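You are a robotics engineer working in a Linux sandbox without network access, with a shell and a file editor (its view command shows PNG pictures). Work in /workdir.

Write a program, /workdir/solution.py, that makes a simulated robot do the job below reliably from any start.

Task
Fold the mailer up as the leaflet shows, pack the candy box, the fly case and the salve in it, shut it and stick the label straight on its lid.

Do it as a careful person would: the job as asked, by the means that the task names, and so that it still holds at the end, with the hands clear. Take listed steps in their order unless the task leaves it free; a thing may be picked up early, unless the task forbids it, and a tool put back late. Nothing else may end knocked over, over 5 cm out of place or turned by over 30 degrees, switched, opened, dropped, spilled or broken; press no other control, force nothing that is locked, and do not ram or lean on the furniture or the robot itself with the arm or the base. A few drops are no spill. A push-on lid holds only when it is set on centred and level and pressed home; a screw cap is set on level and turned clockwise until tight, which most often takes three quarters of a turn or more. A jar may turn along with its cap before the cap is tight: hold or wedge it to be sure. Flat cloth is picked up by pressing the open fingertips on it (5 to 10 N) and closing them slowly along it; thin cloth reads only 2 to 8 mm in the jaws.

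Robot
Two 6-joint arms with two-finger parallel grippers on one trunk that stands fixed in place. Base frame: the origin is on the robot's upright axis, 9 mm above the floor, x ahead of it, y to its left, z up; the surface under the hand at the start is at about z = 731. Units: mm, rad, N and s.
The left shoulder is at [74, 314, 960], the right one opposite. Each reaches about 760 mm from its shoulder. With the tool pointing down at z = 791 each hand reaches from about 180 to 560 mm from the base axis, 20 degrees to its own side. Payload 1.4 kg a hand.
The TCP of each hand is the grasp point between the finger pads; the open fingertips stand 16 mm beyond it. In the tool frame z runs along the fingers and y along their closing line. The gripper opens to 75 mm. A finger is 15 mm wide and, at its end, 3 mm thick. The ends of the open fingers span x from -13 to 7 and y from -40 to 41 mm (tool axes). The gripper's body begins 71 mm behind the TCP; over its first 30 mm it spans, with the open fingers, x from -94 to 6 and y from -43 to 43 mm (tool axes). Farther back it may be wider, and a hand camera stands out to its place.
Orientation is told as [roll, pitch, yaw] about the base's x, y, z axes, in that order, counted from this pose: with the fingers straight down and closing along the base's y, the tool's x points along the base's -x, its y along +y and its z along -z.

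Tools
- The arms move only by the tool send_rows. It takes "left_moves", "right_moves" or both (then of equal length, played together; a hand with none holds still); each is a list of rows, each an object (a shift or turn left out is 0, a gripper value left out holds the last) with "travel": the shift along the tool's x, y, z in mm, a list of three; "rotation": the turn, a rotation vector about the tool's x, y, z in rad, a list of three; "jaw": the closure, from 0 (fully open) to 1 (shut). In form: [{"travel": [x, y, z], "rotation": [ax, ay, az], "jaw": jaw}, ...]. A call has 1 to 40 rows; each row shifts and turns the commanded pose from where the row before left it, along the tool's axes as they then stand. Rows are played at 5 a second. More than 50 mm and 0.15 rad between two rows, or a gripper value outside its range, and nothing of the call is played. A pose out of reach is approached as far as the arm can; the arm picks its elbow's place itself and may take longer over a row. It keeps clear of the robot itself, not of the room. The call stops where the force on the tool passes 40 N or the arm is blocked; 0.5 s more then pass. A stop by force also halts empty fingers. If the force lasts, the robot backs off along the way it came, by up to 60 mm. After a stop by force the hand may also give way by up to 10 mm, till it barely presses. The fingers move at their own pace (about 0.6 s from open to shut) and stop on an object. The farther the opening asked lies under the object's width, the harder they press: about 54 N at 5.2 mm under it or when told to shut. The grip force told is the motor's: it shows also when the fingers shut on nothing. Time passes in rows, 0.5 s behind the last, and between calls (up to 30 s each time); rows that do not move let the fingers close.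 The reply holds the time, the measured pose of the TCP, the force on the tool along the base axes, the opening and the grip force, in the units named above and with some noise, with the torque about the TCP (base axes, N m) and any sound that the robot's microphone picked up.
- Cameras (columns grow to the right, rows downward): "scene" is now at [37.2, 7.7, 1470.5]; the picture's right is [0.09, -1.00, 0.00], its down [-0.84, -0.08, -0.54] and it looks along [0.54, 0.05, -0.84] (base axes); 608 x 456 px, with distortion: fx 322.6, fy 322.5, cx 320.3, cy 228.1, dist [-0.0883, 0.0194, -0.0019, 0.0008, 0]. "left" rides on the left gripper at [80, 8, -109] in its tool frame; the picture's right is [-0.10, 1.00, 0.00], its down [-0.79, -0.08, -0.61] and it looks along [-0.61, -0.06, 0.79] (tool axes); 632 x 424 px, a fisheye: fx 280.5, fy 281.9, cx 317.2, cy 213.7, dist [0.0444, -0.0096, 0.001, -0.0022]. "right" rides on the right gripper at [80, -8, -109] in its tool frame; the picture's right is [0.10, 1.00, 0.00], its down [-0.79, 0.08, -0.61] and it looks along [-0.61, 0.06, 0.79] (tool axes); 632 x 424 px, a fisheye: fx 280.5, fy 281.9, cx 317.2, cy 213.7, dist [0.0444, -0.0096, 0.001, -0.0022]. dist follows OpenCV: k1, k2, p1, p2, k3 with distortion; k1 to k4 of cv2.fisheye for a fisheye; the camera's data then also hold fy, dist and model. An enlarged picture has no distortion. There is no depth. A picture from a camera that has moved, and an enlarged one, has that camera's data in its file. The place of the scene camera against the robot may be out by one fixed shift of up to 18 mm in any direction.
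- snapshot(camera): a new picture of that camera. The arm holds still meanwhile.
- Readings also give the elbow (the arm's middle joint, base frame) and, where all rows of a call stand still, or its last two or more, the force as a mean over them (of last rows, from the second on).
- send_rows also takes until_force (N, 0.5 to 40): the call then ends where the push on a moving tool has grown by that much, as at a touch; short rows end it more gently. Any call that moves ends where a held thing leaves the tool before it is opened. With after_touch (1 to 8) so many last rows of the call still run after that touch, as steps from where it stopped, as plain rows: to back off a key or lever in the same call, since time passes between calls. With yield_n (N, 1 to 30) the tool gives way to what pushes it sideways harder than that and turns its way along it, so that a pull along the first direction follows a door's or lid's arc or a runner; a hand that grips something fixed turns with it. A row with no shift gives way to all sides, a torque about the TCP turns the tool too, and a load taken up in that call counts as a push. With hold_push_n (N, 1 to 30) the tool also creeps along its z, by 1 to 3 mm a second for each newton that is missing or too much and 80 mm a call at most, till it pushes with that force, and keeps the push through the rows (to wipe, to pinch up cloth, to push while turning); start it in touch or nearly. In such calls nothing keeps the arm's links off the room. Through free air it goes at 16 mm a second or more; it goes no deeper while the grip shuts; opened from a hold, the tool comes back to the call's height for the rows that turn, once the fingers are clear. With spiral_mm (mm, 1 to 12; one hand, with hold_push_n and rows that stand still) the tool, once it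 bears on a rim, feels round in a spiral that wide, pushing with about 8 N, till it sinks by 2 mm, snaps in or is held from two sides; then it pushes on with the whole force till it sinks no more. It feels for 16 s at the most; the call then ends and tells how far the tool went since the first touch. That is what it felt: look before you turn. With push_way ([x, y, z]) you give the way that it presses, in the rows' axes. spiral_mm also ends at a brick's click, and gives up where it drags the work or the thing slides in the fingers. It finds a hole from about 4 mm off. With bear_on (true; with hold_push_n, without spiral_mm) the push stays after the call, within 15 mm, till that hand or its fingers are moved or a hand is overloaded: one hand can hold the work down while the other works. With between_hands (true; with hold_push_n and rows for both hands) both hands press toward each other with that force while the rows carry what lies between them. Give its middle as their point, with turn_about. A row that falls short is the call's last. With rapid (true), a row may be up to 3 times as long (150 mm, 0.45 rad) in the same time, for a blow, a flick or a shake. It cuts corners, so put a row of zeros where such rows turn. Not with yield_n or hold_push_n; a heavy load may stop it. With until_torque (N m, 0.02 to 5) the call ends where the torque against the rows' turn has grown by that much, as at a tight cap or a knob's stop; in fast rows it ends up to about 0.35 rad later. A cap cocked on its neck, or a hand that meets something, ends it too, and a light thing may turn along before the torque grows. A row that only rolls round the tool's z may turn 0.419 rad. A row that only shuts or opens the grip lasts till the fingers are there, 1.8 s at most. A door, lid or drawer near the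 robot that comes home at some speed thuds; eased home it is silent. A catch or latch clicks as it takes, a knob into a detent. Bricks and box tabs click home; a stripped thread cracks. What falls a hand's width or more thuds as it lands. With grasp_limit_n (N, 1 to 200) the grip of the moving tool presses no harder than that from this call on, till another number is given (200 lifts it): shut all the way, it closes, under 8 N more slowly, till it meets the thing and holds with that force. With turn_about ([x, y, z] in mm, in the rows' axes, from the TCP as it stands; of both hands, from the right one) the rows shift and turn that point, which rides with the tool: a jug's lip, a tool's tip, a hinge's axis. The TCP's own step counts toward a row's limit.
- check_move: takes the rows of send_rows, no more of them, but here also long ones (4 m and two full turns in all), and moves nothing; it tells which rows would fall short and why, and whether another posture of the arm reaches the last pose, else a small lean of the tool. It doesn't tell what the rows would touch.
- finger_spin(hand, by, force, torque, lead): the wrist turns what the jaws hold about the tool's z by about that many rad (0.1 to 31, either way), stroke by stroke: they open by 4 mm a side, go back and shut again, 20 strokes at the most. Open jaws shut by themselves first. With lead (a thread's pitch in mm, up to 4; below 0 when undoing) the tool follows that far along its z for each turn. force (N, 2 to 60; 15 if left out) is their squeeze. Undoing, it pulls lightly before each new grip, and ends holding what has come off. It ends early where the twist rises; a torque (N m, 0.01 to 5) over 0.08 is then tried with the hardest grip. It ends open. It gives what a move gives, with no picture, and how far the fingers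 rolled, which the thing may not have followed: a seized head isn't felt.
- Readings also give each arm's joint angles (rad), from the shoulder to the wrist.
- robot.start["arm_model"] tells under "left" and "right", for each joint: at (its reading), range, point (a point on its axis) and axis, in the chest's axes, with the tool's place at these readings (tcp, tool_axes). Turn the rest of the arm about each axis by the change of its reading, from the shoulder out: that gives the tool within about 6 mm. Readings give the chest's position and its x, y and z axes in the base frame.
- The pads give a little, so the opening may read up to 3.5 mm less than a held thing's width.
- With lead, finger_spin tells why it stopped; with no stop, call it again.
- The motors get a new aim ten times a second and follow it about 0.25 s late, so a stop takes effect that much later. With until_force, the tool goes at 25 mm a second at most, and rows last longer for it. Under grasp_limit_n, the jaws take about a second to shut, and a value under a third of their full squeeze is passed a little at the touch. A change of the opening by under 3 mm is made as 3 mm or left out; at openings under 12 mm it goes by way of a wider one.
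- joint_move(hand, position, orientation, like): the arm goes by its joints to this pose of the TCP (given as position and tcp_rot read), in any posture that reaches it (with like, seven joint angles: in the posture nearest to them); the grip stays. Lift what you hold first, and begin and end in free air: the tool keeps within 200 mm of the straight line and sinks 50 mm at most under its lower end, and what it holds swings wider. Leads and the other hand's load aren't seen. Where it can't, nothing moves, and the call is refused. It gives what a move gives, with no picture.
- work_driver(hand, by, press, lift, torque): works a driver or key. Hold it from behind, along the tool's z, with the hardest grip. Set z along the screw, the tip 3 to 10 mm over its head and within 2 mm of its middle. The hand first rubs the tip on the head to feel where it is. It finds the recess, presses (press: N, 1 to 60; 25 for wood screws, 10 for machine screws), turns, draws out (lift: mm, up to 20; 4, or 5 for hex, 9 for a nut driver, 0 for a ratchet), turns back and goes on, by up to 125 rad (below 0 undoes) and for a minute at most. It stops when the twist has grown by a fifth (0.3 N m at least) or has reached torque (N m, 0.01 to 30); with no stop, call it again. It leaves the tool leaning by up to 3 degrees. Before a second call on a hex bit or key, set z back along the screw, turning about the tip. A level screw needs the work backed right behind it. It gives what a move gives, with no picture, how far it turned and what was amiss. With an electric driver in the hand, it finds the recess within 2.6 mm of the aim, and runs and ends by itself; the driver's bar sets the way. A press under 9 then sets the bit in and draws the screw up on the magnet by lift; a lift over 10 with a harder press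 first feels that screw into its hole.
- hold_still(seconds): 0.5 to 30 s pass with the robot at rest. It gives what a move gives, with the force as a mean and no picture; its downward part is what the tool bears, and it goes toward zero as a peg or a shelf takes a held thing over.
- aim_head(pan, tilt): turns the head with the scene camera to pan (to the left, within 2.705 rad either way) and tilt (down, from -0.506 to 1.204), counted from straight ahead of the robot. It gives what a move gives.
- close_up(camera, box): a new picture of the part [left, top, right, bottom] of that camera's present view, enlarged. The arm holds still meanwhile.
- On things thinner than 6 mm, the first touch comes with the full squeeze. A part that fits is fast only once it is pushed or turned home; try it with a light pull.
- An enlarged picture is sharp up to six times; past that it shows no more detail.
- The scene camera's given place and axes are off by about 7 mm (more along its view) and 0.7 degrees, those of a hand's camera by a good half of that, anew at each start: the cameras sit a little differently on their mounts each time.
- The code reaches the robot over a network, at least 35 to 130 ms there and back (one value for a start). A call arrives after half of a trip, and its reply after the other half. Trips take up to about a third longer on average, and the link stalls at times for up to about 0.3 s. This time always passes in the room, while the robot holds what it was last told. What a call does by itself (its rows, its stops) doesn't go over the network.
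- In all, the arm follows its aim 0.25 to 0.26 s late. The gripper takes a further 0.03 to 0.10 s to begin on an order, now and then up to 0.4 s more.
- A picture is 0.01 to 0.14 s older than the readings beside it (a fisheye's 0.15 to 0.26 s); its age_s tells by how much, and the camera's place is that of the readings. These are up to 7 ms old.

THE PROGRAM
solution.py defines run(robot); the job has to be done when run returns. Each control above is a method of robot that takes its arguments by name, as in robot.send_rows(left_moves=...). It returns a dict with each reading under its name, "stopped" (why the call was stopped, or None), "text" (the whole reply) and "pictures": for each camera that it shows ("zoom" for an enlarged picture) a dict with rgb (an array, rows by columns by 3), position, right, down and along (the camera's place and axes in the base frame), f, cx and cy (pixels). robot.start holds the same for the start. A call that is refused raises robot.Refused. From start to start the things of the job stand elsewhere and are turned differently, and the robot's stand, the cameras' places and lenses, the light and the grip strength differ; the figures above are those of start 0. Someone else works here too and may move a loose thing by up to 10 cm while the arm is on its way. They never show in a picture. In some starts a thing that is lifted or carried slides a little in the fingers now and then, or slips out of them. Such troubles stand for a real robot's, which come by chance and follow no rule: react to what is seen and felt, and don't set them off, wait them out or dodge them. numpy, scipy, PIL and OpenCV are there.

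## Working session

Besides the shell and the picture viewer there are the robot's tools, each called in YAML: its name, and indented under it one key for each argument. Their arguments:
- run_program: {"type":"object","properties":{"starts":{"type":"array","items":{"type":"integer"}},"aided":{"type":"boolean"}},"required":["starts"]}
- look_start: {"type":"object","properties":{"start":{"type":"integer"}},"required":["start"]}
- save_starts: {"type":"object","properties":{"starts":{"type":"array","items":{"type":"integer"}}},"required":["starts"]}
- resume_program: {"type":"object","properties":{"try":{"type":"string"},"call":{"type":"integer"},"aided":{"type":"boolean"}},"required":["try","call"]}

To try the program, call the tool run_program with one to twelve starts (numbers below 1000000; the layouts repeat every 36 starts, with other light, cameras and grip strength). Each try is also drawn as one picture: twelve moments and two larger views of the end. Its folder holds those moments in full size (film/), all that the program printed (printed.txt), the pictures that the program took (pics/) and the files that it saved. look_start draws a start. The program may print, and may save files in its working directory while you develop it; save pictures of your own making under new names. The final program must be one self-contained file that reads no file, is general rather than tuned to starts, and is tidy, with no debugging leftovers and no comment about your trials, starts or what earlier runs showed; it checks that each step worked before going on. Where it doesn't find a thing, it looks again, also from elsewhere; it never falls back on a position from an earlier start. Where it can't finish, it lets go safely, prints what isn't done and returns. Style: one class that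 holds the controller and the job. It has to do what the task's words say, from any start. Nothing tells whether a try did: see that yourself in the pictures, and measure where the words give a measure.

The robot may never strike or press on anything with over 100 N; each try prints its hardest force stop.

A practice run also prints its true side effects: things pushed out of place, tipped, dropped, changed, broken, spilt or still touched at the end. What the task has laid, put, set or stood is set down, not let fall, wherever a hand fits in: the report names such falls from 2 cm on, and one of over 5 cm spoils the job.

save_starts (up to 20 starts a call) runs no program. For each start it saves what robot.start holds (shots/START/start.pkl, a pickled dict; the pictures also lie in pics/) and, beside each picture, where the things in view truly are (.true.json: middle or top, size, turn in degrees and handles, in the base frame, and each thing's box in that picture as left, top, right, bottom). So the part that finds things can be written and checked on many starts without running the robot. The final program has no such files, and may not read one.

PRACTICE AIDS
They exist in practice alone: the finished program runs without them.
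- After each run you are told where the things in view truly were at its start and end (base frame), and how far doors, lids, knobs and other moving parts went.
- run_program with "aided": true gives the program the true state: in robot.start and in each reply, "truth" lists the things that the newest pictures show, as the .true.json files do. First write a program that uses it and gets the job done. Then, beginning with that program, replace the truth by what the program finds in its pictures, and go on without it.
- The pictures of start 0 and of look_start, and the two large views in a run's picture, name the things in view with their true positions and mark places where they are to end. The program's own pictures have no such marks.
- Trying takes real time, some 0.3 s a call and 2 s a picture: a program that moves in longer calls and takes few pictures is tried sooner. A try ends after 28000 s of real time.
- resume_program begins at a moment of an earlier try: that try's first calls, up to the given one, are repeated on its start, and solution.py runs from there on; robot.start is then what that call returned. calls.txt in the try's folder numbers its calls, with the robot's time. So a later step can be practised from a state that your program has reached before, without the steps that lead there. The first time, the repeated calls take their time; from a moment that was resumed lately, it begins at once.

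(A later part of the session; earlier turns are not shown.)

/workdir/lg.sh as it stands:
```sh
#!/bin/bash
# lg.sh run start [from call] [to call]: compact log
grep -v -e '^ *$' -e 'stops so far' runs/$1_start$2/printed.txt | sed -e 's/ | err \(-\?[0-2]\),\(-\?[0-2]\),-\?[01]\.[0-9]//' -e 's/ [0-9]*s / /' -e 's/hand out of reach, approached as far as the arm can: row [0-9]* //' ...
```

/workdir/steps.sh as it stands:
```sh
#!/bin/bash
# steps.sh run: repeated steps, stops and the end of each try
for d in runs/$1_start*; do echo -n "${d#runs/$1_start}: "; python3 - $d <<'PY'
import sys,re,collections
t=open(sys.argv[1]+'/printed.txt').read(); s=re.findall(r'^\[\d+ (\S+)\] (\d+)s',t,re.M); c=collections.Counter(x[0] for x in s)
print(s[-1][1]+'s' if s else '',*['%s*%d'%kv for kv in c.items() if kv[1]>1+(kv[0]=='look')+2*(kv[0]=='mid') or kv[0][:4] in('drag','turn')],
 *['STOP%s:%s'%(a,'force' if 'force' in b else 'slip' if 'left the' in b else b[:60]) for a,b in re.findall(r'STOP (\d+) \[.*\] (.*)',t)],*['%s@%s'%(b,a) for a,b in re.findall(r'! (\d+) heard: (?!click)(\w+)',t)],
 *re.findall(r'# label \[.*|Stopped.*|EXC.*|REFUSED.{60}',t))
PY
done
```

run_program:
  starts: [9,19,22,23,27,7,14,29,31,32,33,34]
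  aided: true

```text
start 9: the program ran to its end; ended at 1320 s after 741 calls; force stops 0; side effects: none; picture: runs/092_start9/film.png
truly, at the start (base frame, mm): mailer middle [466.0, -45.0, 741.0], turned -86.0 degrees; candy box middle [498.0, 421.0, 748.0], turned 57.0 degrees; mailer inside top [470.0, -44.0, 742.0], turned -86.0 degrees; fly case middle [532.0, 279.0, 748.0], turned 175.0 degrees; salve middle [419.0, 302.0, 748.0], turned 92.0 degrees; label middle [478.0, -323.0, 814.0], turned -120.0 degrees; mailer left inner wall middle [454.0, 141.0, 741.0], turned to -0.0 degrees (shut 90.0, open 0.0); mailer left front ear middle [380.0, 62.0, 741.0], turned to -0.0 degrees (shut 90.0, open 0.0); mailer left wall top middle [456.0, 110.0, 741.0], turned to -0.0 degrees (shut 90.0, open 0.0); mailer left outer wall middle [458.0, 78.0, 741.0], turned to -0.0 degrees (shut 90.0, open 0.0); label feeder middle [517.0, -345.0, 777.0], turned -120.0 degrees; mailer left back ear middle [538.0, 73.0, 741.0], turned to 0.0 degrees (shut 90.0, open 0.0); mailer front wall middle [386.0, -50.0, 741.0], turned to 0.0 degrees (shut 90.0, open 0.0); mailer right inner wall middle [479.0, -230.0, 741.0], turned to -0.0 degrees (shut 90.0, open 0.0); mailer right front ear middle [395.0, -162.0, 741.0], turned to -0.0 degrees (shut 90.0, open 0.0); mailer left lid wing middle [619.0, 69.0, 741.0], turned to 0.0 degrees (shut 90.0, open 0.0)
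truly, at the end (base frame, mm): mailer middle [440.0, 53.0, 741.0], turned -87.0 degrees; candy box middle [455.0, 25.0, 751.0], turned -86.0 degrees; mailer inside top [444.0, 53.0, 742.0], turned -87.0 degrees; fly case middle [441.0, 49.0, 768.0], turned 96.0 degrees; salve middle [446.0, 94.0, 751.0], turned 34.0 degrees; label middle [442.0, 30.0, 798.0], turned -88.0 degrees; label feeder middle [517.0, -345.0, 777.0], turned -120.0 degrees; mailer left wall top middle [434.0, 143.0, 799.0], turned to 84.5 degrees (shut 90.0, open 0.0); mailer left front ear middle [405.0, 141.0, 769.0], turned to 89.4 degrees (shut 90.0, open 0.0); mailer left outer wall middle [434.0, 146.0, 770.0], turned to 89.5 degrees (shut 90.0, open 0.0); mailer left inner wall middle [434.0, 139.0, 771.0], turned to 94.8 degrees (shut 90.0, open 0.0); mailer left lid wing middle [436.0, 133.0, 775.0], turned to 94.2 degrees (shut 90.0, open 0.0); mailer front wall middle [388.0, 50.0, 769.0], turned to 89.3 degrees (shut 90.0, open 0.0)
truly, parts that move: mailer left inner wall turns from 90 (shut) to 0 (open) degrees: -0 at the start, -0 to 122.4 on the way, 94.8 at the end; mailer left front ear turns from 90 (shut) to 0 (open) degrees: -0 at the start, -51.6 to 157.6 on the way, 89.4 at the end; mailer left wall top turns from 90 (shut) to 0 (open) degrees: -0 at the start, -0 to 94.3 on the way, 84.5 at the end; mailer left outer wall turns from 90 (shut) to 0 (open) degrees: -0 at the start, -0 to 90.5 on the way, 89.5 at the end; mailer left back ear turns from 90 (shut) to 0 (open) degrees: 0 at the start, -14.2 to 154.6 on the way, 89.5 at the end; mailer front wall turns from 90 (shut) to 0 (open) degrees: 0 at the start, 0 to 153 on the way, 89.3 at the end; mailer right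 inner wall turns from 90 (shut) to 0 (open) degrees: -0 at the start, -0 to 133.5 on the way, 91.2 at the end; mailer right front ear turns from 90 (shut) to 0 (open) degrees: -0 at the start, -51.6 to 164.1 on the way, 89.4 at the end

start 19: the program ran to its end; ended at 1318 s after 772 calls; force stops 0; side effects: none; picture: runs/092_start19/film.png
truly, at the start (base frame, mm): mailer middle [394.0, -104.0, 740.0], turned -121.0 degrees; candy box middle [559.0, 244.0, 747.0], turned -108.0 degrees; mailer inside top [398.0, -106.0, 741.0], turned -121.0 degrees; fly case middle [441.0, 296.0, 747.0], turned 109.0 degrees; salve middle [482.0, 156.0, 747.0], turned -123.0 degrees; label middle [467.0, -404.0, 814.0], turned -126.0 degrees; mailer right front ear middle [268.0, -159.0, 740.0], turned to -0.0 degrees (shut 90.0, open 0.0); mailer front wall middle [326.0, -62.0, 740.0], turned to 0.0 degrees (shut 90.0, open 0.0); mailer right outer wall middle [331.0, -209.0, 740.0], turned to -0.0 degrees (shut 90.0, open 0.0); mailer right wall top middle [314.0, -236.0, 740.0], turned to -0.0 degrees (shut 90.0, open 0.0); mailer right inner wall middle [297.0, -263.0, 740.0], turned to -0.0 degrees (shut 90.0, open 0.0); mailer left front ear middle [385.0, 33.0, 740.0], turned to -0.0 degrees (shut 90.0, open 0.0); mailer right back ear middle [403.0, -241.0, 740.0], turned to 0.0 degrees (shut 90.0, open 0.0); mailer back wall middle [463.0, -146.0, 740.0], turned to -0.0 degrees (shut 90.0, open 0.0); mailer left outer wall middle [458.0, 1.0, 740.0], turned to -0.0 degrees (shut 90.0, open 0.0); mailer left wall top middle [475.0, 28.0, 740.0], turned to -0.0 degrees (shut 90.0, open 0.0)
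truly, at the end (base frame, mm): mailer middle [435.0, 46.0, 740.0], turned -94.0 degrees; candy box middle [444.0, 20.0, 750.0], turned 87.0 degrees; fly case middle [438.0, 48.0, 767.0], turned 87.0 degrees; label middle [434.0, 22.0, 797.0], turned -95.0 degrees; label feeder middle [504.0, -431.0, 776.0], turned -126.0 degrees; mailer left wall top middle [442.0, 136.0, 798.0], turned to 88.4 degrees (shut 90.0, open 0.0); mailer left front ear middle [412.0, 138.0, 768.0], turned to 89.4 degrees (shut 90.0, open 0.0); mailer left outer wall middle [442.0, 139.0, 769.0], turned to 89.5 degrees (shut 90.0, open 0.0); mailer left inner wall middle [441.0, 132.0, 770.0], turned to 90.8 degrees (shut 90.0, open 0.0); mailer left lid wing middle [442.0, 125.0, 775.0], turned to 96.0 degrees (shut 90.0, open 0.0); mailer front wall middle [383.0, 49.0, 769.0], turned to 89.3 degrees (shut 90.0, open 0.0); mailer tuck flap middle [386.0, 49.0, 768.0], turned to 88.1 degrees (shut 90.0, open 0.0)
truly, parts that move: mailer right front ear turns from 90 (shut) to 0 (open) degrees: -0 at the start, -43.4 to 160 on the way, 89.4 at the end; mailer front wall turns from 90 (shut) to 0 (open) degrees: 0 at the start, 0 to 150.7 on the way, 89.3 at the end; mailer right outer wall turns from 90 (shut) to 0 (open) degrees: -0 at the start, -0 to 90.5 on the way, 89.5 at the end; mailer right wall top turns from 90 (shut) to 0 (open) degrees: -0 at the start, -0 to 93.9 on the way, 88.5 at the end; mailer right inner wall turns from 90 (shut) to 0 (open) degrees: -0 at the start, -0 to 133.3 on the way, 90.8 at the end; mailer left front ear turns from 90 (shut) to 0 (open) degrees: -0 at the start, -43.4 to 171.9 on the way, 89.4 at the end; mailer right back ear turns from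 90 (shut) to 0 (open) degrees: 0 at the start, -54.6 to 172 on the way, 89.5 at the end; mailer back wall turns from 90 (shut) to 0 (open) degrees: -0 at the start, -1.6 to 155.5 on the way, 91.2 at the end

start 22: the program ran to its end; ended at 1497 s after 936 calls; force stops 0; side effects: none; picture: runs/092_start22/film.png
truly, at the start (base frame, mm): mailer middle [411.0, 75.0, 751.0], turned 114.0 degrees; candy box middle [479.0, 310.0, 758.0], turned 88.0 degrees; mailer inside top [408.0, 73.0, 752.0], turned 114.0 degrees; fly case middle [453.0, 425.0, 758.0], turned -22.0 degrees; salve middle [304.0, 334.0, 758.0], turned 101.0 degrees; label middle [275.0, -318.0, 824.0], turned -79.0 degrees; label feeder middle [319.0, -309.0, 787.0], turned -79.0 degrees; mailer right inner wall middle [337.0, 245.0, 751.0], turned to -0.0 degrees (shut 90.0, open 0.0); mailer right wall top middle [349.0, 217.0, 751.0], turned to -0.0 degrees (shut 90.0, open 0.0); mailer right outer wall middle [362.0, 187.0, 751.0], turned to -0.0 degrees (shut 90.0, open 0.0); mailer right back ear middle [294.0, 146.0, 751.0], turned to 0.0 degrees (shut 90.0, open 0.0); mailer right front ear middle [439.0, 209.0, 751.0], turned to -0.0 degrees (shut 90.0, open 0.0); mailer right lid wing middle [224.0, 105.0, 751.0], turned to 0.0 degrees (shut 90.0, open 0.0); mailer back wall middle [337.0, 42.0, 751.0], turned to -0.0 degrees (shut 90.0, open 0.0); mailer front wall middle [485.0, 107.0, 751.0], turned to 0.0 degrees (shut 90.0, open 0.0); mailer lid middle [265.0, 11.0, 751.0], turned to -0.0 degrees (shut 90.0, open 0.0)
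truly, at the end (base frame, mm): mailer middle [439.0, 43.0, 751.0], turned -90.0 degrees; candy box middle [450.0, 16.0, 761.0], turned 91.0 degrees; fly case middle [444.0, 42.0, 778.0], turned -88.0 degrees; label middle [437.0, 22.0, 808.0], turned -89.0 degrees; label feeder middle [319.0, -309.0, 787.0], turned -79.0 degrees; mailer leaflet middle [590.0, 394.0, 882.0], turned -101.0 degrees; mailer left wall top middle [438.0, 133.0, 809.0], turned to 87.7 degrees (shut 90.0, open 0.0); mailer left front ear middle [409.0, 133.0, 779.0], turned to 89.4 degrees (shut 90.0, open 0.0); mailer left outer wall middle [438.0, 136.0, 780.0], turned to 89.5 degrees (shut 90.0, open 0.0); mailer left inner wall middle [438.0, 129.0, 781.0], turned to 91.5 degrees (shut 90.0, open 0.0); mailer left lid wing middle [440.0, 123.0, 785.0], turned to 95.1 degrees (shut 90.0, open 0.0); mailer front wall middle [387.0, 42.0, 779.0], turned to 89.3 degrees (shut 90.0, open 0.0); mailer tuck flap middle [390.0, 42.0, 779.0], turned to 88.0 degrees (shut 90.0, open 0.0); mailer right wall top middle [439.0, -48.0, 809.0], turned to 87.1 degrees (shut 90.0, open 0.0); mailer right front ear middle [410.0, -48.0, 779.0], turned to 89.4 degrees (shut 90.0, open 0.0)
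truly, parts that move: mailer right inner wall turns from 90 (shut) to 0 (open) degrees: -0 at the start, -1.2 to 123.3 on the way, 92.2 at the end; mailer right wall top turns from 90 (shut) to 0 (open) degrees: -0 at the start, -0 to 92.8 on the way, 87.1 at the end; mailer right outer wall turns from 90 (shut) to 0 (open) degrees: -0 at the start, -0 to 90.5 on the way, 89.5 at the end; mailer right back ear turns from 90 (shut) to 0 (open) degrees: 0 at the start, -34.1 to 162.9 on the way, 89.5 at the end; mailer right front ear turns from 90 (shut) to 0 (open) degrees: -0 at the start, -27.9 to 160.4 on the way, 89.4 at the end; mailer right lid wing turns from 90 (shut) to 0 (open) degrees: 0 at the start, -13.8 to 161.1 on the way, 94.7 at the end; mailer back wall turns from 90 (shut) to 0 (open) degrees: -0 at the start, -0 to 149.8 on the way, 91.2 at the end; mailer front wall turns from 90 (shut) to 0 (open) degrees: 0 at the start, 0 to 146.9 on the way, 89.3 at the end

start 23: the program ran to its end; ended at 1288 s after 768 calls; force stops 0; side effects: none; picture: runs/092_start23/film.png
truly, at the start (base frame, mm): mailer middle [459.0, -22.0, 748.0], turned -72.0 degrees; candy box middle [525.0, 254.0, 755.0], turned 19.0 degrees; mailer inside top [463.0, -21.0, 750.0], turned -72.0 degrees; fly case middle [348.0, 304.0, 755.0], turned 93.0 degrees; salve middle [494.0, 386.0, 755.0], turned 110.0 degrees; label middle [599.0, -354.0, 822.0], turned -39.0 degrees; mailer front wall middle [383.0, -47.0, 748.0], turned to 0.0 degrees (shut 90.0, open 0.0); mailer left front ear middle [349.0, 60.0, 748.0], turned to -0.0 degrees (shut 90.0, open 0.0); mailer right front ear middle [419.0, -154.0, 748.0], turned to -0.0 degrees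 (shut 90.0, open 0.0); mailer left outer wall middle [421.0, 94.0, 748.0], turned to -0.0 degrees (shut 90.0, open 0.0); mailer right outer wall middle [497.0, -139.0, 748.0], turned to -0.0 degrees (shut 90.0, open 0.0); mailer left wall top middle [411.0, 125.0, 748.0], turned to -0.0 degrees (shut 90.0, open 0.0); mailer right wall top middle [507.0, -169.0, 748.0], turned to -0.0 degrees (shut 90.0, open 0.0); mailer left inner wall middle [401.0, 155.0, 748.0], turned to -0.0 degrees (shut 90.0, open 0.0); mailer back wall middle [536.0, 3.0, 748.0], turned to -0.0 degrees (shut 90.0, open 0.0); mailer right inner wall middle [517.0, -199.0, 748.0], turned to -0.0 degrees (shut 90.0, open 0.0)
truly, at the end (base frame, mm): mailer middle [430.0, 48.0, 748.0], turned -73.0 degrees; candy box middle [449.0, 25.0, 758.0], turned -73.0 degrees; fly case middle [434.0, 52.0, 775.0], turned 108.0 degrees; label middle [438.0, 13.0, 806.0], turned -74.0 degrees; mailer left wall top middle [404.0, 134.0, 806.0], turned to 88.3 degrees (shut 90.0, open 0.0); mailer left outer wall middle [403.0, 137.0, 777.0], turned to 89.5 degrees (shut 90.0, open 0.0); mailer left front ear middle [376.0, 126.0, 776.0], turned to 89.4 degrees (shut 90.0, open 0.0); mailer left inner wall middle [405.0, 130.0, 778.0], turned to 91.0 degrees (shut 90.0, open 0.0); mailer left lid wing middle [408.0, 126.0, 783.0], turned to 92.7 degrees (shut 90.0, open 0.0); mailer leaflet middle [665.0, 448.0, 879.0], turned -76.0 degrees; label feeder middle [627.0, -318.0, 784.0], turned -39.0 degrees; mailer lid middle [430.0, 48.0, 804.0], turned to 91.5 degrees (shut 90.0, open 0.0); mailer right front ear middle [427.0, -47.0, 776.0], turned to 89.6 degrees (shut 90.0, open 0.0); mailer front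 wall middle [380.0, 33.0, 777.0], turned to 89.3 degrees (shut 90.0, open 0.0); mailer tuck flap middle [383.0, 34.0, 776.0], turned to 88.0 degrees (shut 90.0, open 0.0); mailer right wall top middle [455.0, -39.0, 806.0], turned to 90.4 degrees (shut 90.0, open 0.0)
truly, parts that move: mailer front wall turns from 90 (shut) to 0 (open) degrees: 0 at the start, 0 to 143.1 on the way, 89.3 at the end; mailer left front ear turns from 90 (shut) to 0 (open) degrees: -0 at the start, -19.1 to 152.3 on the way, 89.4 at the end; mailer right front ear turns from 90 (shut) to 0 (open) degrees: -0 at the start, -19.1 to 163.7 on the way, 89.6 at the end; mailer left outer wall turns from 90 (shut) to 0 (open) degrees: -0 at the start, -0 to 90.5 on the way, 89.5 at the end; mailer right outer wall turns from 90 (shut) to 0 (open) degrees: -0 at the start, -0 to 90.4 on the way, 89.5 at the end; mailer left wall top turns from 90 (shut) to 0 (open) degrees: -0 at the start, -0 to 94 on the way, 88.3 at the end; mailer right wall top turns from 90 (shut) to 0 (open) degrees: -0 at the start, -0 to 110.4 on the way, 90.4 at the end; mailer left inner wall turns from 90 (shut) to 0 (open) degrees: -0 at the start, -9 to 122 on the way, 91 at the end

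start 27: the program ran to its end; ended at 1383 s after 842 calls; force stops 0; side effects: none; picture: runs/092_start27/film.png
truly, at the start (base frame, mm): mailer middle [401.0, -152.0, 743.0], turned -116.0 degrees; candy box middle [559.0, 110.0, 750.0], turned 72.0 degrees; mailer inside top [404.0, -154.0, 745.0], turned -116.0 degrees; fly case middle [350.0, 54.0, 750.0], turned -135.0 degrees; salve middle [420.0, 158.0, 750.0], turned 12.0 degrees; label middle [490.0, -433.0, 817.0], turned -78.0 degrees; mailer right outer wall middle [347.0, -262.0, 743.0], turned to -0.0 degrees (shut 90.0, open 0.0); mailer right front ear middle [280.0, -218.0, 743.0], turned to -0.0 degrees (shut 90.0, open 0.0); mailer right wall top middle [333.0, -291.0, 743.0], turned to -0.0 degrees (shut 90.0, open 0.0); mailer right inner wall middle [319.0, -319.0, 743.0], turned to -0.0 degrees (shut 90.0, open 0.0); mailer front wall middle [329.0, -117.0, 743.0], turned to 0.0 degrees (shut 90.0, open 0.0); mailer right back ear middle [422.0, -288.0, 743.0], turned to 0.0 degrees (shut 90.0, open 0.0); mailer back wall middle [473.0, -188.0, 743.0], turned to -0.0 degrees (shut 90.0, open 0.0); mailer right lid wing middle [499.0, -315.0, 743.0], turned to 0.0 degrees (shut 90.0, open 0.0); mailer left front ear middle [379.0, -16.0, 743.0], turned to -0.0 degrees (shut 90.0, open 0.0); mailer lid middle [544.0, -222.0, 743.0], turned to -0.0 degrees (shut 90.0, open 0.0)
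truly, at the end (base frame, mm): mailer middle [440.0, 36.0, 743.0], turned -90.0 degrees; candy box middle [451.0, 12.0, 753.0], turned 90.0 degrees; fly case middle [443.0, 39.0, 770.0], turned -89.0 degrees; label middle [441.0, 14.0, 801.0], turned -91.0 degrees; label feeder middle [535.0, -424.0, 779.0], turned -78.0 degrees; mailer left wall top middle [439.0, 126.0, 802.0], turned to 83.4 degrees (shut 90.0, open 0.0); mailer left front ear middle [410.0, 126.0, 771.0], turned to 89.4 degrees (shut 90.0, open 0.0); mailer left outer wall middle [439.0, 129.0, 773.0], turned to 89.6 degrees (shut 90.0, open 0.0); mailer left inner wall middle [439.0, 122.0, 774.0], turned to 95.9 degrees (shut 90.0, open 0.0); mailer left lid wing middle [440.0, 116.0, 778.0], turned to 96.2 degrees (shut 90.0, open 0.0); mailer right wall top middle [441.0, -54.0, 802.0], turned to 87.9 degrees (shut 90.0, open 0.0); mailer right front ear middle [411.0, -55.0, 771.0], turned to 89.4 degrees (shut 90.0, open 0.0)
truly, parts that move: mailer right outer wall turns from 90 (shut) to 0 (open) degrees: -0 at the start, -0 to 90.5 on the way, 89.5 at the end; mailer right front ear turns from 90 (shut) to 0 (open) degrees: -0 at the start, -46 to 164.5 on the way, 89.4 at the end; mailer right wall top turns from 90 (shut) to 0 (open) degrees: -0 at the start, -0 to 95.6 on the way, 87.9 at the end; mailer right inner wall turns from 90 (shut) to 0 (open) degrees: -0 at the start, -0 to 132 on the way, 91.4 at the end; mailer front wall turns from 90 (shut) to 0 (open) degrees: 0 at the start, 0 to 151.4 on the way, 89.3 at the end; mailer right back ear turns from 90 (shut) to 0 (open) degrees: 0 at the start, -51.9 to 149.7 on the way, 89.5 at the end; mailer back wall turns from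 90 (shut) to 0 (open) degrees: -0 at the start, -2.1 to 154.6 on the way, 91.2 at the end; mailer right lid wing turns from 90 (shut) to 0 (open) degrees: 0 at the start, -12.3 to 158.8 on the way, 93.3 at the end

start 7: the program ran to its end; ended at 1410 s after 800 calls; force stops 1, the hardest at 40 N; side effects: none; picture: runs/092_start7/film.png
truly, at the start (base frame, mm): mailer middle [339.0, 132.0, 744.0], turned -94.0 degrees; candy box middle [433.0, 466.0, 751.0], turned -62.0 degrees; mailer inside top [343.0, 132.0, 746.0], turned -94.0 degrees; fly case middle [376.0, 590.0, 751.0], turned -144.0 degrees; salve middle [272.0, 436.0, 751.0], turned 0.0 degrees; label middle [607.0, -137.0, 818.0], turned -65.0 degrees; mailer right front ear middle [253.0, 25.0, 744.0], turned to -0.0 degrees (shut 90.0, open 0.0); mailer right outer wall middle [331.0, 10.0, 744.0], turned to -0.0 degrees (shut 90.0, open 0.0); mailer front wall middle [259.0, 137.0, 744.0], turned to 0.0 degrees (shut 90.0, open 0.0); mailer right wall top middle [329.0, -22.0, 744.0], turned to -0.0 degrees (shut 90.0, open 0.0); mailer right inner wall middle [327.0, -54.0, 744.0], turned to 0.0 degrees (shut 90.0, open 0.0); mailer left inner wall middle [351.0, 318.0, 744.0], turned to -0.0 degrees (shut 90.0, open 0.0); mailer right back ear middle [411.0, 15.0, 744.0], turned to 0.0 degrees (shut 90.0, open 0.0); mailer left wall top middle [349.0, 287.0, 744.0], turned to -0.0 degrees (shut 90.0, open 0.0); mailer back wall middle [419.0, 127.0, 744.0], turned to -0.0 degrees (shut 90.0, open 0.0); mailer left front ear middle [267.0, 249.0, 744.0], turned to -0.0 degrees (shut 90.0, open 0.0)
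truly, at the end (base frame, mm): mailer middle [417.0, 14.0, 744.0], turned -86.0 degrees; fly case middle [419.0, 16.0, 771.0], turned 95.0 degrees; label middle [416.0, -1.0, 802.0], turned -86.0 degrees; mailer left wall top middle [411.0, 104.0, 803.0], turned to 86.4 degrees (shut 90.0, open 0.0); mailer left front ear middle [382.0, 102.0, 772.0], turned to 89.4 degrees (shut 90.0, open 0.0); mailer left outer wall middle [411.0, 107.0, 774.0], turned to 89.5 degrees (shut 90.0, open 0.0); mailer left inner wall middle [411.0, 100.0, 775.0], turned to 92.9 degrees (shut 90.0, open 0.0); mailer right wall top middle [423.0, -76.0, 802.0], turned to 88.0 degrees (shut 90.0, open 0.0); mailer left lid wing middle [413.0, 93.0, 779.0], turned to 97.9 degrees (shut 90.0, open 0.0); mailer right front ear middle [394.0, -78.0, 772.0], turned to 89.4 degrees (shut 90.0, open 0.0); mailer leaflet middle [576.0, 588.0, 875.0], turned -76.0 degrees; mailer right outer wall middle [423.0, -80.0, 774.0], turned to 89.5 degrees (shut 90.0, open 0.0); mailer right inner wall middle [423.0, -72.0, 774.0], turned to 91.3 degrees (shut 90.0, open 0.0); mailer right lid wing middle [423.0, -66.0, 779.0], turned to 96.7 degrees (shut 90.0, open 0.0)
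truly, parts that move: mailer right front ear turns from 90 (shut) to 0 (open) degrees: -0 at the start, -31 to 159.7 on the way, 89.4 at the end; mailer right outer wall turns from 90 (shut) to 0 (open) degrees: -0 at the start, -0 to 90.5 on the way, 89.5 at the end; mailer front wall turns from 90 (shut) to 0 (open) degrees: 0 at the start, 0 to 147.7 on the way, 89.3 at the end; mailer right wall top turns from 90 (shut) to 0 (open) degrees: -0 at the start, -0 to 94.9 on the way, 88 at the end; mailer right inner wall turns from 90 (shut) to 0 (open) degrees: 0 at the start, 0 to 130.8 on the way, 91.3 at the end; mailer left inner wall turns from 90 (shut) to 0 (open) degrees: -0 at the start, -0 to 132.2 on the way, 92.9 at the end; mailer right back ear turns from 90 (shut) to 0 (open) degrees: 0 at the start, -38.7 to 161.5 on the way, 89.5 at the end; mailer left wall top turns from 90 (shut) to 0 (open) degrees: -0 at the start, -0 to 95.1 on the way, 86.4 at the end

start 14: the program ran to its end; ended at 1311 s after 783 calls; force stops 0; side effects: none; picture: runs/092_start14/film.png
truly, at the start (base frame, mm): mailer middle [369.0, -6.0, 744.0], turned -67.0 degrees; candy box middle [472.0, 299.0, 751.0], turned 94.0 degrees; mailer inside top [373.0, -4.0, 746.0], turned -67.0 degrees; fly case middle [440.0, 457.0, 751.0], turned 1.0 degrees; salve middle [303.0, 353.0, 751.0], turned 158.0 degrees; label middle [549.0, -284.0, 818.0], turned -101.0 degrees; mailer front wall middle [295.0, -37.0, 744.0], turned to 0.0 degrees (shut 90.0, open 0.0); mailer left front ear middle [253.0, 67.0, 744.0], turned to -0.0 degrees (shut 90.0, open 0.0); mailer left inner wall middle [297.0, 166.0, 744.0], turned to -0.0 degrees (shut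 90.0, open 0.0); mailer right front ear middle [340.0, -140.0, 744.0], turned to -0.0 degrees (shut 90.0, open 0.0); mailer left outer wall middle [322.0, 107.0, 744.0], turned to -0.0 degrees (shut 90.0, open 0.0); mailer left wall top middle [309.0, 137.0, 744.0], turned to -0.0 degrees (shut 90.0, open 0.0); mailer right outer wall middle [417.0, -119.0, 744.0], turned to -0.0 degrees (shut 90.0, open 0.0); mailer back wall middle [443.0, 25.0, 744.0], turned to -0.0 degrees (shut 90.0, open 0.0); mailer left back ear middle [398.0, 128.0, 744.0], turned to 0.0 degrees (shut 90.0, open 0.0); mailer right wall top middle [429.0, -149.0, 744.0], turned to -0.0 degrees (shut 90.0, open 0.0)
truly, at the end (base frame, mm): mailer middle [440.0, 46.0, 744.0], turned -88.0 degrees; candy box middle [453.0, 21.0, 754.0], turned 93.0 degrees; fly case middle [444.0, 51.0, 771.0], turned -87.0 degrees; label middle [440.0, 23.0, 802.0], turned -88.0 degrees; mailer left wall top middle [437.0, 136.0, 803.0], turned to 84.6 degrees (shut 90.0, open 0.0); mailer left front ear middle [408.0, 135.0, 772.0], turned to 89.4 degrees (shut 90.0, open 0.0); mailer left outer wall middle [437.0, 140.0, 774.0], turned to 89.5 degrees (shut 90.0, open 0.0); mailer left inner wall middle [437.0, 132.0, 775.0], turned to 94.6 degrees (shut 90.0, open 0.0); mailer left lid wing middle [439.0, 126.0, 779.0], turned to 94.4 degrees (shut 90.0, open 0.0); mailer leaflet middle [629.0, 468.0, 875.0], turned -82.0 degrees; label feeder middle [593.0, -293.0, 780.0], turned -101.0 degrees
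truly, parts that move: mailer front wall turns from 90 (shut) to 0 (open) degrees: 0 at the start, 0 to 147.2 on the way, 89.3 at the end; mailer left front ear turns from 90 (shut) to 0 (open) degrees: -0 at the start, -28.7 to 153.4 on the way, 89.4 at the end; mailer left inner wall turns from 90 (shut) to 0 (open) degrees: -0 at the start, -0 to 127.3 on the way, 94.6 at the end; mailer right front ear turns from 90 (shut) to 0 (open) degrees: -0 at the start, -28.7 to 162.6 on the way, 89.4 at the end; mailer left outer wall turns from 90 (shut) to 0 (open) degrees: -0 at the start, -0 to 90.5 on the way, 89.5 at the end; mailer left wall top turns from 90 (shut) to 0 (open) degrees: -0 at the start, -0 to 93.4 on the way, 84.6 at the end; mailer right outer wall turns from 90 (shut) to 0 (open) degrees: -0 at the start, -0 to 90.5 on the way, 89.5 at the end; mailer back wall turns from 90 (shut) to 0 (open) degrees: -0 at the start, -0 to 150.3 on the way, 91.2 at the end

start 29: the program ran to its end; ended at 833 s after 454 calls; force stops 1, the hardest at 40 N; side effects: none; picture: runs/092_start29/film.png
truly, at the start (base frame, mm): mailer middle [408.0, -18.0, 734.0], turned -73.0 degrees; candy box middle [336.0, 391.0, 741.0], turned 1.0 degrees; mailer inside top [412.0, -16.0, 735.0], turned -73.0 degrees; fly case middle [482.0, 298.0, 741.0], turned -116.0 degrees; salve middle [434.0, 437.0, 741.0], turned -89.0 degrees; label middle [574.0, -238.0, 807.0], turned -118.0 degrees; mailer left inner wall middle [354.0, 161.0, 734.0], turned to -0.0 degrees (shut 90.0, open 0.0); mailer left wall top middle [363.0, 131.0, 734.0], turned to -0.0 degrees (shut 90.0, open 0.0); mailer left outer wall middle [372.0, 100.0, 734.0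], turned to -0.0 degrees (shut 90.0, open 0.0); mailer left front ear middle [300.0, 67.0, 734.0], turned to -0.0 degrees (shut 90.0, open 0.0); mailer left back ear middle [451.0, 113.0, 734.0], turned to 0.0 degrees (shut 90.0, open 0.0); mailer left lid wing middle [531.0, 128.0, 734.0], turned to 0.0 degrees (shut 90.0, open 0.0); mailer right front ear middle [365.0, -148.0, 734.0], turned to -0.0 degrees (shut 90.0, open 0.0); mailer right inner wall middle [462.0, -196.0, 734.0], turned to -0.0 degrees (shut 90.0, open 0.0); mailer right wall top middle [453.0, -166.0, 734.0], turned to -0.0 degrees (shut 90.0, open 0.0); mailer front wall middle [331.0, -41.0, 734.0], turned to 0.0 degrees (shut 90.0, open 0.0)
truly, at the end (base frame, mm): mailer middle [141.0, -280.0, 59.0], turned -24.0 degrees; candy box middle [336.0, 391.0, 741.0], turned 1.0 degrees; fly case middle [482.0, 298.0, 741.0], turned -116.0 degrees; salve middle [434.0, 437.0, 741.0], turned -89.0 degrees; label middle [574.0, -238.0, 807.0], turned -118.0 degrees; mailer leaflet middle [648.0, 451.0, 865.0], turned -84.0 degrees
truly, parts that move: mailer left inner wall turns from 90 (shut) to 0 (open) degrees: -0 at the start, -0 to 129.7 on the way, 93.4 at the end; mailer left wall top turns from 90 (shut) to 0 (open) degrees: -0 at the start, -0 to 94 on the way, 85.9 at the end; mailer left outer wall turns from 90 (shut) to 0 (open) degrees: -0 at the start, -0 to 90.5 on the way, 89.5 at the end; mailer left front ear turns from 90 (shut) to 0 (open) degrees: -0 at the start, -27.9 to 152.4 on the way, 89.4 at the end; mailer left back ear turns from 90 (shut) to 0 (open) degrees: 0 at the start, -16.6 to 157.6 on the way, 89.4 at the end; mailer left lid wing turns from 90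 (shut) to 0 (open) degrees: 0 at the start, -1.3 to 0.1 on the way, -1.2 at the end; mailer right front ear turns from 90 (shut) to 0 (open) degrees: -0 at the start, -27.9 to 162.3 on the way, 89 at the end; mailer right inner wall turns from 90 (shut) to 0 (open) degrees: -0 at the start, -1.8 to 110.8 on the way, 75.4 at the end

start 31: the program ran to its end; ended at 1291 s after 794 calls; force stops 0; side effects: none; picture: runs/092_start31/film.png
truly, at the start (base frame, mm): mailer middle [351.0, -152.0, 739.0], turned -100.0 degrees; candy box middle [496.0, 157.0, 746.0], turned -129.0 degrees; mailer inside top [355.0, -153.0, 740.0], turned -100.0 degrees; fly case middle [498.0, 289.0, 746.0], turned 130.0 degrees; salve middle [376.0, 140.0, 746.0], turned -51.0 degrees; label middle [405.0, -332.0, 812.0], turned -127.0 degrees; mailer left inner wall middle [385.0, 31.0, 739.0], turned to -0.0 degrees (shut 90.0, open 0.0); mailer right outer wall middle [329.0, -273.0, 739.0], turned to -0.0 degrees (shut 90.0, open 0.0); mailer right back ear middle [408.0, -277.0, 739.0], turned to 0.0 degrees (shut 90.0, open 0.0); mailer left wall top middle [379.0, 0.0, 739.0], turned to -0.0 degrees (shut 90.0, open 0.0); mailer right wall top middle [323.0, -305.0, 739.0], turned to -0.0 degrees (shut 90.0, open 0.0); mailer back wall middle [430.0, -167.0, 739.0], turned to -0.0 degrees (shut 90.0, open 0.0); mailer left front ear middle [293.0, -27.0, 739.0], turned to -0.0 degrees (shut 90.0, open 0.0); label feeder middle [441.0, -360.0, 775.0], turned -127.0 degrees; mailer right front ear middle [253.0, -248.0, 739.0], turned to -0.0 degrees (shut 90.0, open 0.0); mailer left outer wall middle [373.0, -32.0, 739.0], turned to -0.0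 degrees (shut 90.0, open 0.0)
truly, at the end (base frame, mm): mailer middle [445.0, 45.0, 739.0], turned -89.0 degrees; fly case middle [449.0, 49.0, 766.0], turned 92.0 degrees; label middle [444.0, 26.0, 796.0], turned -89.0 degrees; label feeder middle [441.0, -360.0, 775.0], turned -127.0 degrees; mailer left wall top middle [443.0, 135.0, 797.0], turned to 85.0 degrees (shut 90.0, open 0.0); mailer left front ear middle [414.0, 135.0, 766.0], turned to 89.4 degrees (shut 90.0, open 0.0); mailer left outer wall middle [443.0, 139.0, 768.0], turned to 89.5 degrees (shut 90.0, open 0.0); mailer left inner wall middle [444.0, 132.0, 769.0], turned to 94.3 degrees (shut 90.0, open 0.0); mailer left lid wing middle [445.0, 125.0, 773.0], turned to 94.4 degrees (shut 90.0, open 0.0)
truly, parts that move: mailer left inner wall turns from 90 (shut) to 0 (open) degrees: -0 at the start, -0 to 131.6 on the way, 94.3 at the end; mailer right outer wall turns from 90 (shut) to 0 (open) degrees: -0 at the start, -0 to 90.6 on the way, 89.5 at the end; mailer right back ear turns from 90 (shut) to 0 (open) degrees: 0 at the start, -53.6 to 171.7 on the way, 89.5 at the end; mailer left wall top turns from 90 (shut) to 0 (open) degrees: -0 at the start, -0.1 to 94.8 on the way, 85 at the end; mailer right wall top turns from 90 (shut) to 0 (open) degrees: -0 at the start, -0 to 93.4 on the way, 87.1 at the end; mailer back wall turns from 90 (shut) to 0 (open) degrees: -0 at the start, -0.3 to 155.1 on the way, 91.2 at the end; mailer left front ear turns from 90 (shut) to 0 (open) degrees: -0 at the start, -27.9 to 152.2 on the way, 89.4 at the end; mailer right front ear turns from 90 (shut) to 0 (open) degrees: -0 at the start, -27.9 to 164 on the way, 89.4 at the end

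start 32: the program ran to its end; ended at 1361 s after 815 calls; force stops 0; side effects: none; picture: runs/092_start32/film.png
truly, at the start (base frame, mm): mailer middle [426.0, 133.0, 749.0], turned -141.0 degrees; candy box middle [563.0, 441.0, 756.0], turned -130.0 degrees; mailer inside top [428.0, 130.0, 750.0], turned -141.0 degrees; fly case middle [404.0, 411.0, 756.0], turned 117.0 degrees; salve middle [510.0, 342.0, 756.0], turned -152.0 degrees; label middle [483.0, -214.0, 823.0], turned -112.0 degrees; mailer right inner wall middle [280.0, 17.0, 749.0], turned to 0.0 degrees (shut 90.0, open 0.0); mailer right wall top middle [305.0, 36.0, 749.0], turned to -0.0 degrees (shut 90.0, open 0.0); mailer right outer wall middle [330.0, 57.0, 749.0], turned to -0.0 degrees (shut 90.0, open 0.0); mailer right back ear middle [387.0, 1.0, 749.0], turned to 0.0 degrees (shut 90.0, open 0.0); mailer right front ear middle [288.0, 125.0, 749.0], turned to -0.0 degrees (shut 90.0, open 0.0); mailer right lid wing middle [445.0, -56.0, 749.0], turned to 0.0 degrees (shut 90.0, open 0.0); mailer back wall middle [476.0, 70.0, 749.0], turned to -0.0 degrees (shut 90.0, open 0.0); mailer front wall middle [375.0, 196.0, 749.0], turned to 0.0 degrees (shut 90.0, open 0.0); mailer lid middle [525.0, 9.0, 749.0], turned to -0.0 degrees (shut 90.0, open 0.0); mailer tuck flap middle [572.0, -50.0, 749.0], turned to -0.0 degrees (shut 90.0, open 0.0)
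truly, at the end (base frame, mm): mailer middle [424.0, 75.0, 749.0], turned -90.0 degrees; candy box middle [434.0, 49.0, 759.0], turned 90.0 degrees; fly case middle [431.0, 76.0, 776.0], turned 90.0 degrees; label middle [427.0, 54.0, 806.0], turned -91.0 degrees; mailer left wall top middle [424.0, 166.0, 807.0], turned to 85.9 degrees (shut 90.0, open 0.0); mailer left front ear middle [395.0, 166.0, 777.0], turned to 89.4 degrees (shut 90.0, open 0.0); mailer left outer wall middle [424.0, 169.0, 778.0], turned to 89.5 degrees (shut 90.0, open 0.0); mailer left inner wall middle [424.0, 162.0, 779.0], turned to 93.3 degrees (shut 90.0, open 0.0); mailer left lid wing middle [425.0, 155.0, 784.0], turned to 97.0 degrees (shut 90.0, open 0.0); label feeder middle [525.0, -230.0, 785.0], turned -112.0 degrees; mailer front wall middle [372.0, 75.0, 778.0], turned to 89.3 degrees (shut 90.0, open 0.0); mailer tuck flap middle [375.0, 75.0, 777.0], turned to 88.1 degrees (shut 90.0, open 0.0); mailer lid middle [425.0, 75.0, 805.0], turned to 91.5 degrees (shut 90.0, open 0.0)
truly, parts that move: mailer right inner wall turns from 90 (shut) to 0 (open) degrees: 0 at the start, 0 to 126.8 on the way, 92.4 at the end; mailer right wall top turns from 90 (shut) to 0 (open) degrees: -0 at the start, -0 to 94 on the way, 86.9 at the end; mailer right outer wall turns from 90 (shut) to 0 (open) degrees: -0 at the start, -0 to 90.5 on the way, 89.5 at the end; mailer right back ear turns from 90 (shut) to 0 (open) degrees: 0 at the start, -39.9 to 152.2 on the way, 89.5 at the end; mailer right front ear turns from 90 (shut) to 0 (open) degrees: -0 at the start, -43.4 to 164.3 on the way, 89.4 at the end; mailer right lid wing turns from 90 (shut) to 0 (open) degrees: 0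 at the start, -12.9 to 156.6 on the way, 92 at the end; mailer back wall turns from 90 (shut) to 0 (open) degrees: -0 at the start, -0.8 to 151.3 on the way, 91.2 at the end; mailer front wall turns from 90 (shut) to 0 (open) degrees: 0 at the start, 0 to 150.8 on the way, 89.3 at the end

start 33: the program ran to its end; ended at 1293 s after 777 calls; force stops 0; side effects: none; picture: runs/092_start33/film.png
truly, at the start (base frame, mm): mailer middle [339.0, 0.0, 734.0], turned -66.0 degrees; candy box middle [213.0, 401.0, 741.0], turned 134.0 degrees; mailer inside top [343.0, 2.0, 735.0], turned -66.0 degrees; fly case middle [383.0, 340.0, 741.0], turned 84.0 degrees; salve middle [301.0, 304.0, 741.0], turned 8.0 degrees; label middle [551.0, -189.0, 807.0], turned -112.0 degrees; mailer front wall middle [266.0, -32.0, 734.0], turned to 0.0 degrees (shut 90.0, open 0.0); mailer left front ear middle [221.0, 71.0, 734.0], turned to -0.0 degrees (shut 90.0, open 0.0); mailer right front ear middle [312.0, -134.0, 734.0], turned to -0.0 degrees (shut 90.0, open 0.0); mailer left outer wall middle [289.0, 112.0, 734.0], turned to -0.0 degrees (shut 90.0, open 0.0); mailer right outer wall middle [389.0, -112.0, 734.0], turned to -0.0 degrees (shut 90.0, open 0.0); mailer back wall middle [413.0, 33.0, 734.0], turned to -0.0 degrees (shut 90.0, open 0.0); mailer left inner wall middle [263.0, 171.0, 734.0], turned to -0.0 degrees (shut 90.0, open 0.0); mailer left wall top middle [276.0, 142.0, 734.0], turned to -0.0 degrees (shut 90.0, open 0.0); mailer right wall top middle [402.0, -141.0, 734.0], turned to -0.0 degrees (shut 90.0, open 0.0); mailer left back ear middle [366.0, 135.0, 734.0], turned to 0.0 degrees (shut 90.0, open 0.0)
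truly, at the end (base frame, mm): mailer middle [409.0, 111.0, 734.0], turned -87.0 degrees; candy box middle [421.0, 85.0, 744.0], turned 93.0 degrees; fly case middle [412.0, 115.0, 761.0], turned 94.0 degrees; label middle [410.0, 90.0, 791.0], turned -86.0 degrees; mailer left wall top middle [404.0, 201.0, 792.0], turned to 81.7 degrees (shut 90.0, open 0.0); mailer left front ear middle [375.0, 199.0, 762.0], turned to 89.4 degrees (shut 90.0, open 0.0); mailer leaflet middle [530.0, 465.0, 865.0], turned -76.0 degrees; mailer left outer wall middle [404.0, 204.0, 763.0], turned to 89.6 degrees (shut 90.0, open 0.0); mailer left inner wall middle [404.0, 197.0, 765.0], turned to 97.5 degrees (shut 90.0, open 0.0); mailer left lid wing middle [406.0, 190.0, 768.0], turned to 96.1 degrees (shut 90.0, open 0.0); mailer front wall middle [358.0, 107.0, 762.0], turned to 89.3 degrees (shut 90.0, open 0.0); mailer tuck flap middle [361.0, 108.0, 762.0], turned to 88.1 degrees (shut 90.0, open 0.0); mailer lid middle [410.0, 111.0, 789.0], turned to 91.5 degrees (shut 90.0, open 0.0); mailer back wall middle [460.0, 113.0, 763.0], turned to 91.2 degrees (shut 90.0, open 0.0)
truly, parts that move: mailer front wall turns from 90 (shut) to 0 (open) degrees: 0 at the start, 0 to 147.5 on the way, 89.3 at the end; mailer left front ear turns from 90 (shut) to 0 (open) degrees: -0 at the start, -29.9 to 153.3 on the way, 89.4 at the end; mailer right front ear turns from 90 (shut) to 0 (open) degrees: -0 at the start, -29.9 to 161.6 on the way, 89.4 at the end; mailer left outer wall turns from 90 (shut) to 0 (open) degrees: -0 at the start, -0 to 90.5 on the way, 89.6 at the end; mailer right outer wall turns from 90 (shut) to 0 (open) degrees: -0 at the start, -0 to 90.5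 on the way, 89.5 at the end; mailer back wall turns from 90 (shut) to 0 (open) degrees: -0 at the start, -0 to 150.9 on the way, 91.2 at the end; mailer left inner wall turns from 90 (shut) to 0 (open) degrees: -0 at the start, -0 to 129.1 on the way, 97.5 at the end; mailer left wall top turns from 90 (shut) to 0 (open) degrees: -0 at the start, -0 to 94.1 on the way, 81.7 at the end

start 34: the program ran to its end; ended at 1402 s after 818 calls; force stops 0; side effects: none; picture: runs/092_start34/film.png
truly, at the start (base frame, mm): mailer middle [419.0, 33.0, 737.0], turned -67.0 degrees; candy box middle [538.0, 513.0, 744.0], turned -11.0 degrees; mailer inside top [423.0, 35.0, 738.0], turned -67.0 degrees; fly case middle [507.0, 399.0, 744.0], turned -168.0 degrees; salve middle [486.0, 297.0, 744.0], turned 29.0 degrees; label middle [593.0, -174.0, 811.0], turned -76.0 degrees; mailer right front ear middle [389.0, -101.0, 737.0], turned to -0.0 degrees (shut 90.0, open 0.0); mailer right inner wall middle [490.0, -139.0, 737.0], turned to -0.0 degrees (shut 90.0, open 0.0); mailer right wall top middle [478.0, -110.0, 737.0], turned to -0.0 degrees (shut 90.0, open 0.0); mailer right outer wall middle [466.0, -80.0, 737.0], turned to -0.0 degrees (shut 90.0, open 0.0); label feeder middle [637.0, -163.0, 773.0], turned -76.0 degrees; mailer front wall middle [345.0, 3.0, 737.0], turned to 0.0 degrees (shut 90.0, open 0.0)
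truly, at the end (base frame, mm): mailer middle [419.0, 1.0, 737.0], turned -92.0 degrees; fly case middle [420.0, 4.0, 764.0], turned 89.0 degrees; label middle [421.0, -20.0, 795.0], turned -92.0 degrees; mailer right wall top middle [415.0, -89.0, 795.0], turned to 89.1 degrees (shut 90.0, open 0.0); mailer left wall top middle [422.0, 91.0, 795.0], turned to 86.5 degrees (shut 90.0, open 0.0); mailer right front ear middle [386.0, -88.0, 765.0], turned to 89.4 degrees (shut 90.0, open 0.0); mailer left front ear middle [393.0, 92.0, 765.0], turned to 89.4 degrees (shut 90.0, open 0.0); mailer right outer wall middle [415.0, -92.0, 766.0], turned to 89.5 degrees (shut 90.0, open 0.0); mailer left outer wall middle [422.0, 95.0, 766.0], turned to 89.5 degrees (shut 90.0, open 0.0); mailer right inner wall middle [415.0, -85.0, 767.0], turned to 90.2 degrees (shut 90.0, open 0.0); mailer right lid wing middle [417.0, -78.0, 772.0], turned to 97.2 degrees (shut 90.0, open 0.0); mailer left inner wall middle [422.0, 87.0, 767.0], turned to 92.8 degrees (shut 90.0, open 0.0); mailer left lid wing middle [423.0, 81.0, 772.0], turned to 95.5 degrees (shut 90.0, open 0.0)
truly, parts that move: mailer right front ear turns from 90 (shut) to 0 (open) degrees: -0 at the start, -27.9 to 163.6 on the way, 89.4 at the end; mailer right inner wall turns from 90 (shut) to 0 (open) degrees: -0 at the start, -0 to 130.8 on the way, 90.2 at the end; mailer right wall top turns from 90 (shut) to 0 (open) degrees: -0 at the start, -0 to 94.5 on the way, 89.1 at the end; mailer right outer wall turns from 90 (shut) to 0 (open) degrees: -0 at the start, -0 to 90.6 on the way, 89.5 at the end; mailer front wall turns from 90 (shut) to 0 (open) degrees: 0 at the start, 0 to 146.9 on the way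, 89.3 at the end; mailer left inner wall turns from 90 (shut) to 0 (open) degrees: -0 at the start, -0 to 127.7 on the way, 92.8 at the end; mailer left wall top turns from 90 (shut) to 0 (open) degrees: -0 at the start, -0 to 94.8 on the way, 86.5 at the end; mailer left outer wall turns from 90 (shut) to 0 (open) degrees: -0 at the start, -0 to 90.5 on the way, 89.5 at the end
```

```bash
cd /workdir && mkdir -p old/v92 && cp base.py card.py vis.py track.py things.py c?.py old/v92/ && ./steps.sh 092; ./lg.sh 092 29 330
```

```text
14: 1311s slide*3 shift*2 drag_c*1 drag_f*1 STOP485:slip # label [ -3.8 -23.6  60. ] -0.1
19: 1318s drag_s*1 slide*2 crease_wall_1*2 STOP361:slip STOP708:slip # label [ -2.3 -24.1  60. ] -0.6
22: 1497s slide*13 raise_inner_l*2 fold_ear_l_-*3 shift*2 drag_c*1 drag_f*1 STOP509:slip STOP655:slip # label [ -4.8 -20.6  60. ] 1.2
23: 1288s drag_c*1 nudge_walls_l*2 drag_s*1 turn_box_2*1 turn_box_1*1 STOP347:slip STOP493:slip STOP496:slip # label [ -4.7 -35.7  60. ] -0.6
27: 1383s drag_c*2 drag_s*1 drag_f*1 slide*6 shift*2 # label [ -2.4 -21.7  60. ] -0.5
29: 792s slide*2 shift*2 STOP446:force thud@454 Stopped, as the mailer is not to be seen as it should be. Not done: folding it up, packing, shutting the lid, sticking the label on.
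31: 1291s drag_c*1 drag_s*1 slide*2 shift*2 pack_s*2 STOP591:slip # label [ -4.  -19.9  60. ] 0.3
32: 1361s slide*4 shift*2 drag_c*3 STOP520:slip # label [  0.1 -21.5  60. ] -0.5
33: 1293s slide*2 shift*3 drag_c*1 drag_f*1 fold_wing_r*2 # label [ -3.5 -21.2  60. ] 0.8
34: 1402s drag_s*1 slide*3 raise_inner_l*2 drag_c*1 STOP367:slip # label [  0.  -21.2  60. ] 0.2
7: 1410s slide*6 lift_back*2 fold_ear_l_1*2 drag_c*1 STOP207:force # label [ -4.7 -14.3  60. ] 0.1
9: 1320s raise_inner_l*2 shift*2 pack_c*2 # label [ -1.6 -22.8  60. ] -1.2
[332 seat_tab_l] F~86 Lo=90~90 Lt=80~92 Li=99~95 at 430,12,13
[345 press_top_l_1] Lt=90~93 Li=90~94 at 430,12,13
[352 shift] Lt=88~90 Li=92~90 at 410,65,8
[365 raise_inner_r] F=88~89 Ri=8~79 at 413,66,6
[385 fold_ear_r_1] Rbe~100 Ri=8~79 at 409,66,2
[405 fold_ear_r_-] Rfe~96 Ri=8~79 at 410,67,1
[412 shift] Lt=86~90 Li=93~90 Ri=8~79 at 430,59,8
[431 pull_side_r] Ro~44 Ri=4~40 at 431,61,6
  STOP 446 ['roll_side:1258', 'go:834', 'move:734', 'play:1828'] stopped in row 2 (left hand): the force on the tool passed its limit at 40 N (the readings are from after
[453 roll_side_r] B=89~89 Rfe=89~97 Rbe=89~100 Ro=85~44 Rt=62~0 Ri=75~40 | err 298,379,-4.6 tilt50 at 431,61,6
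Stopped, as the mailer is not to be seen as it should be. Not done: folding it up, packing, shutting the lid, sticking the label on.
!454 thud
```

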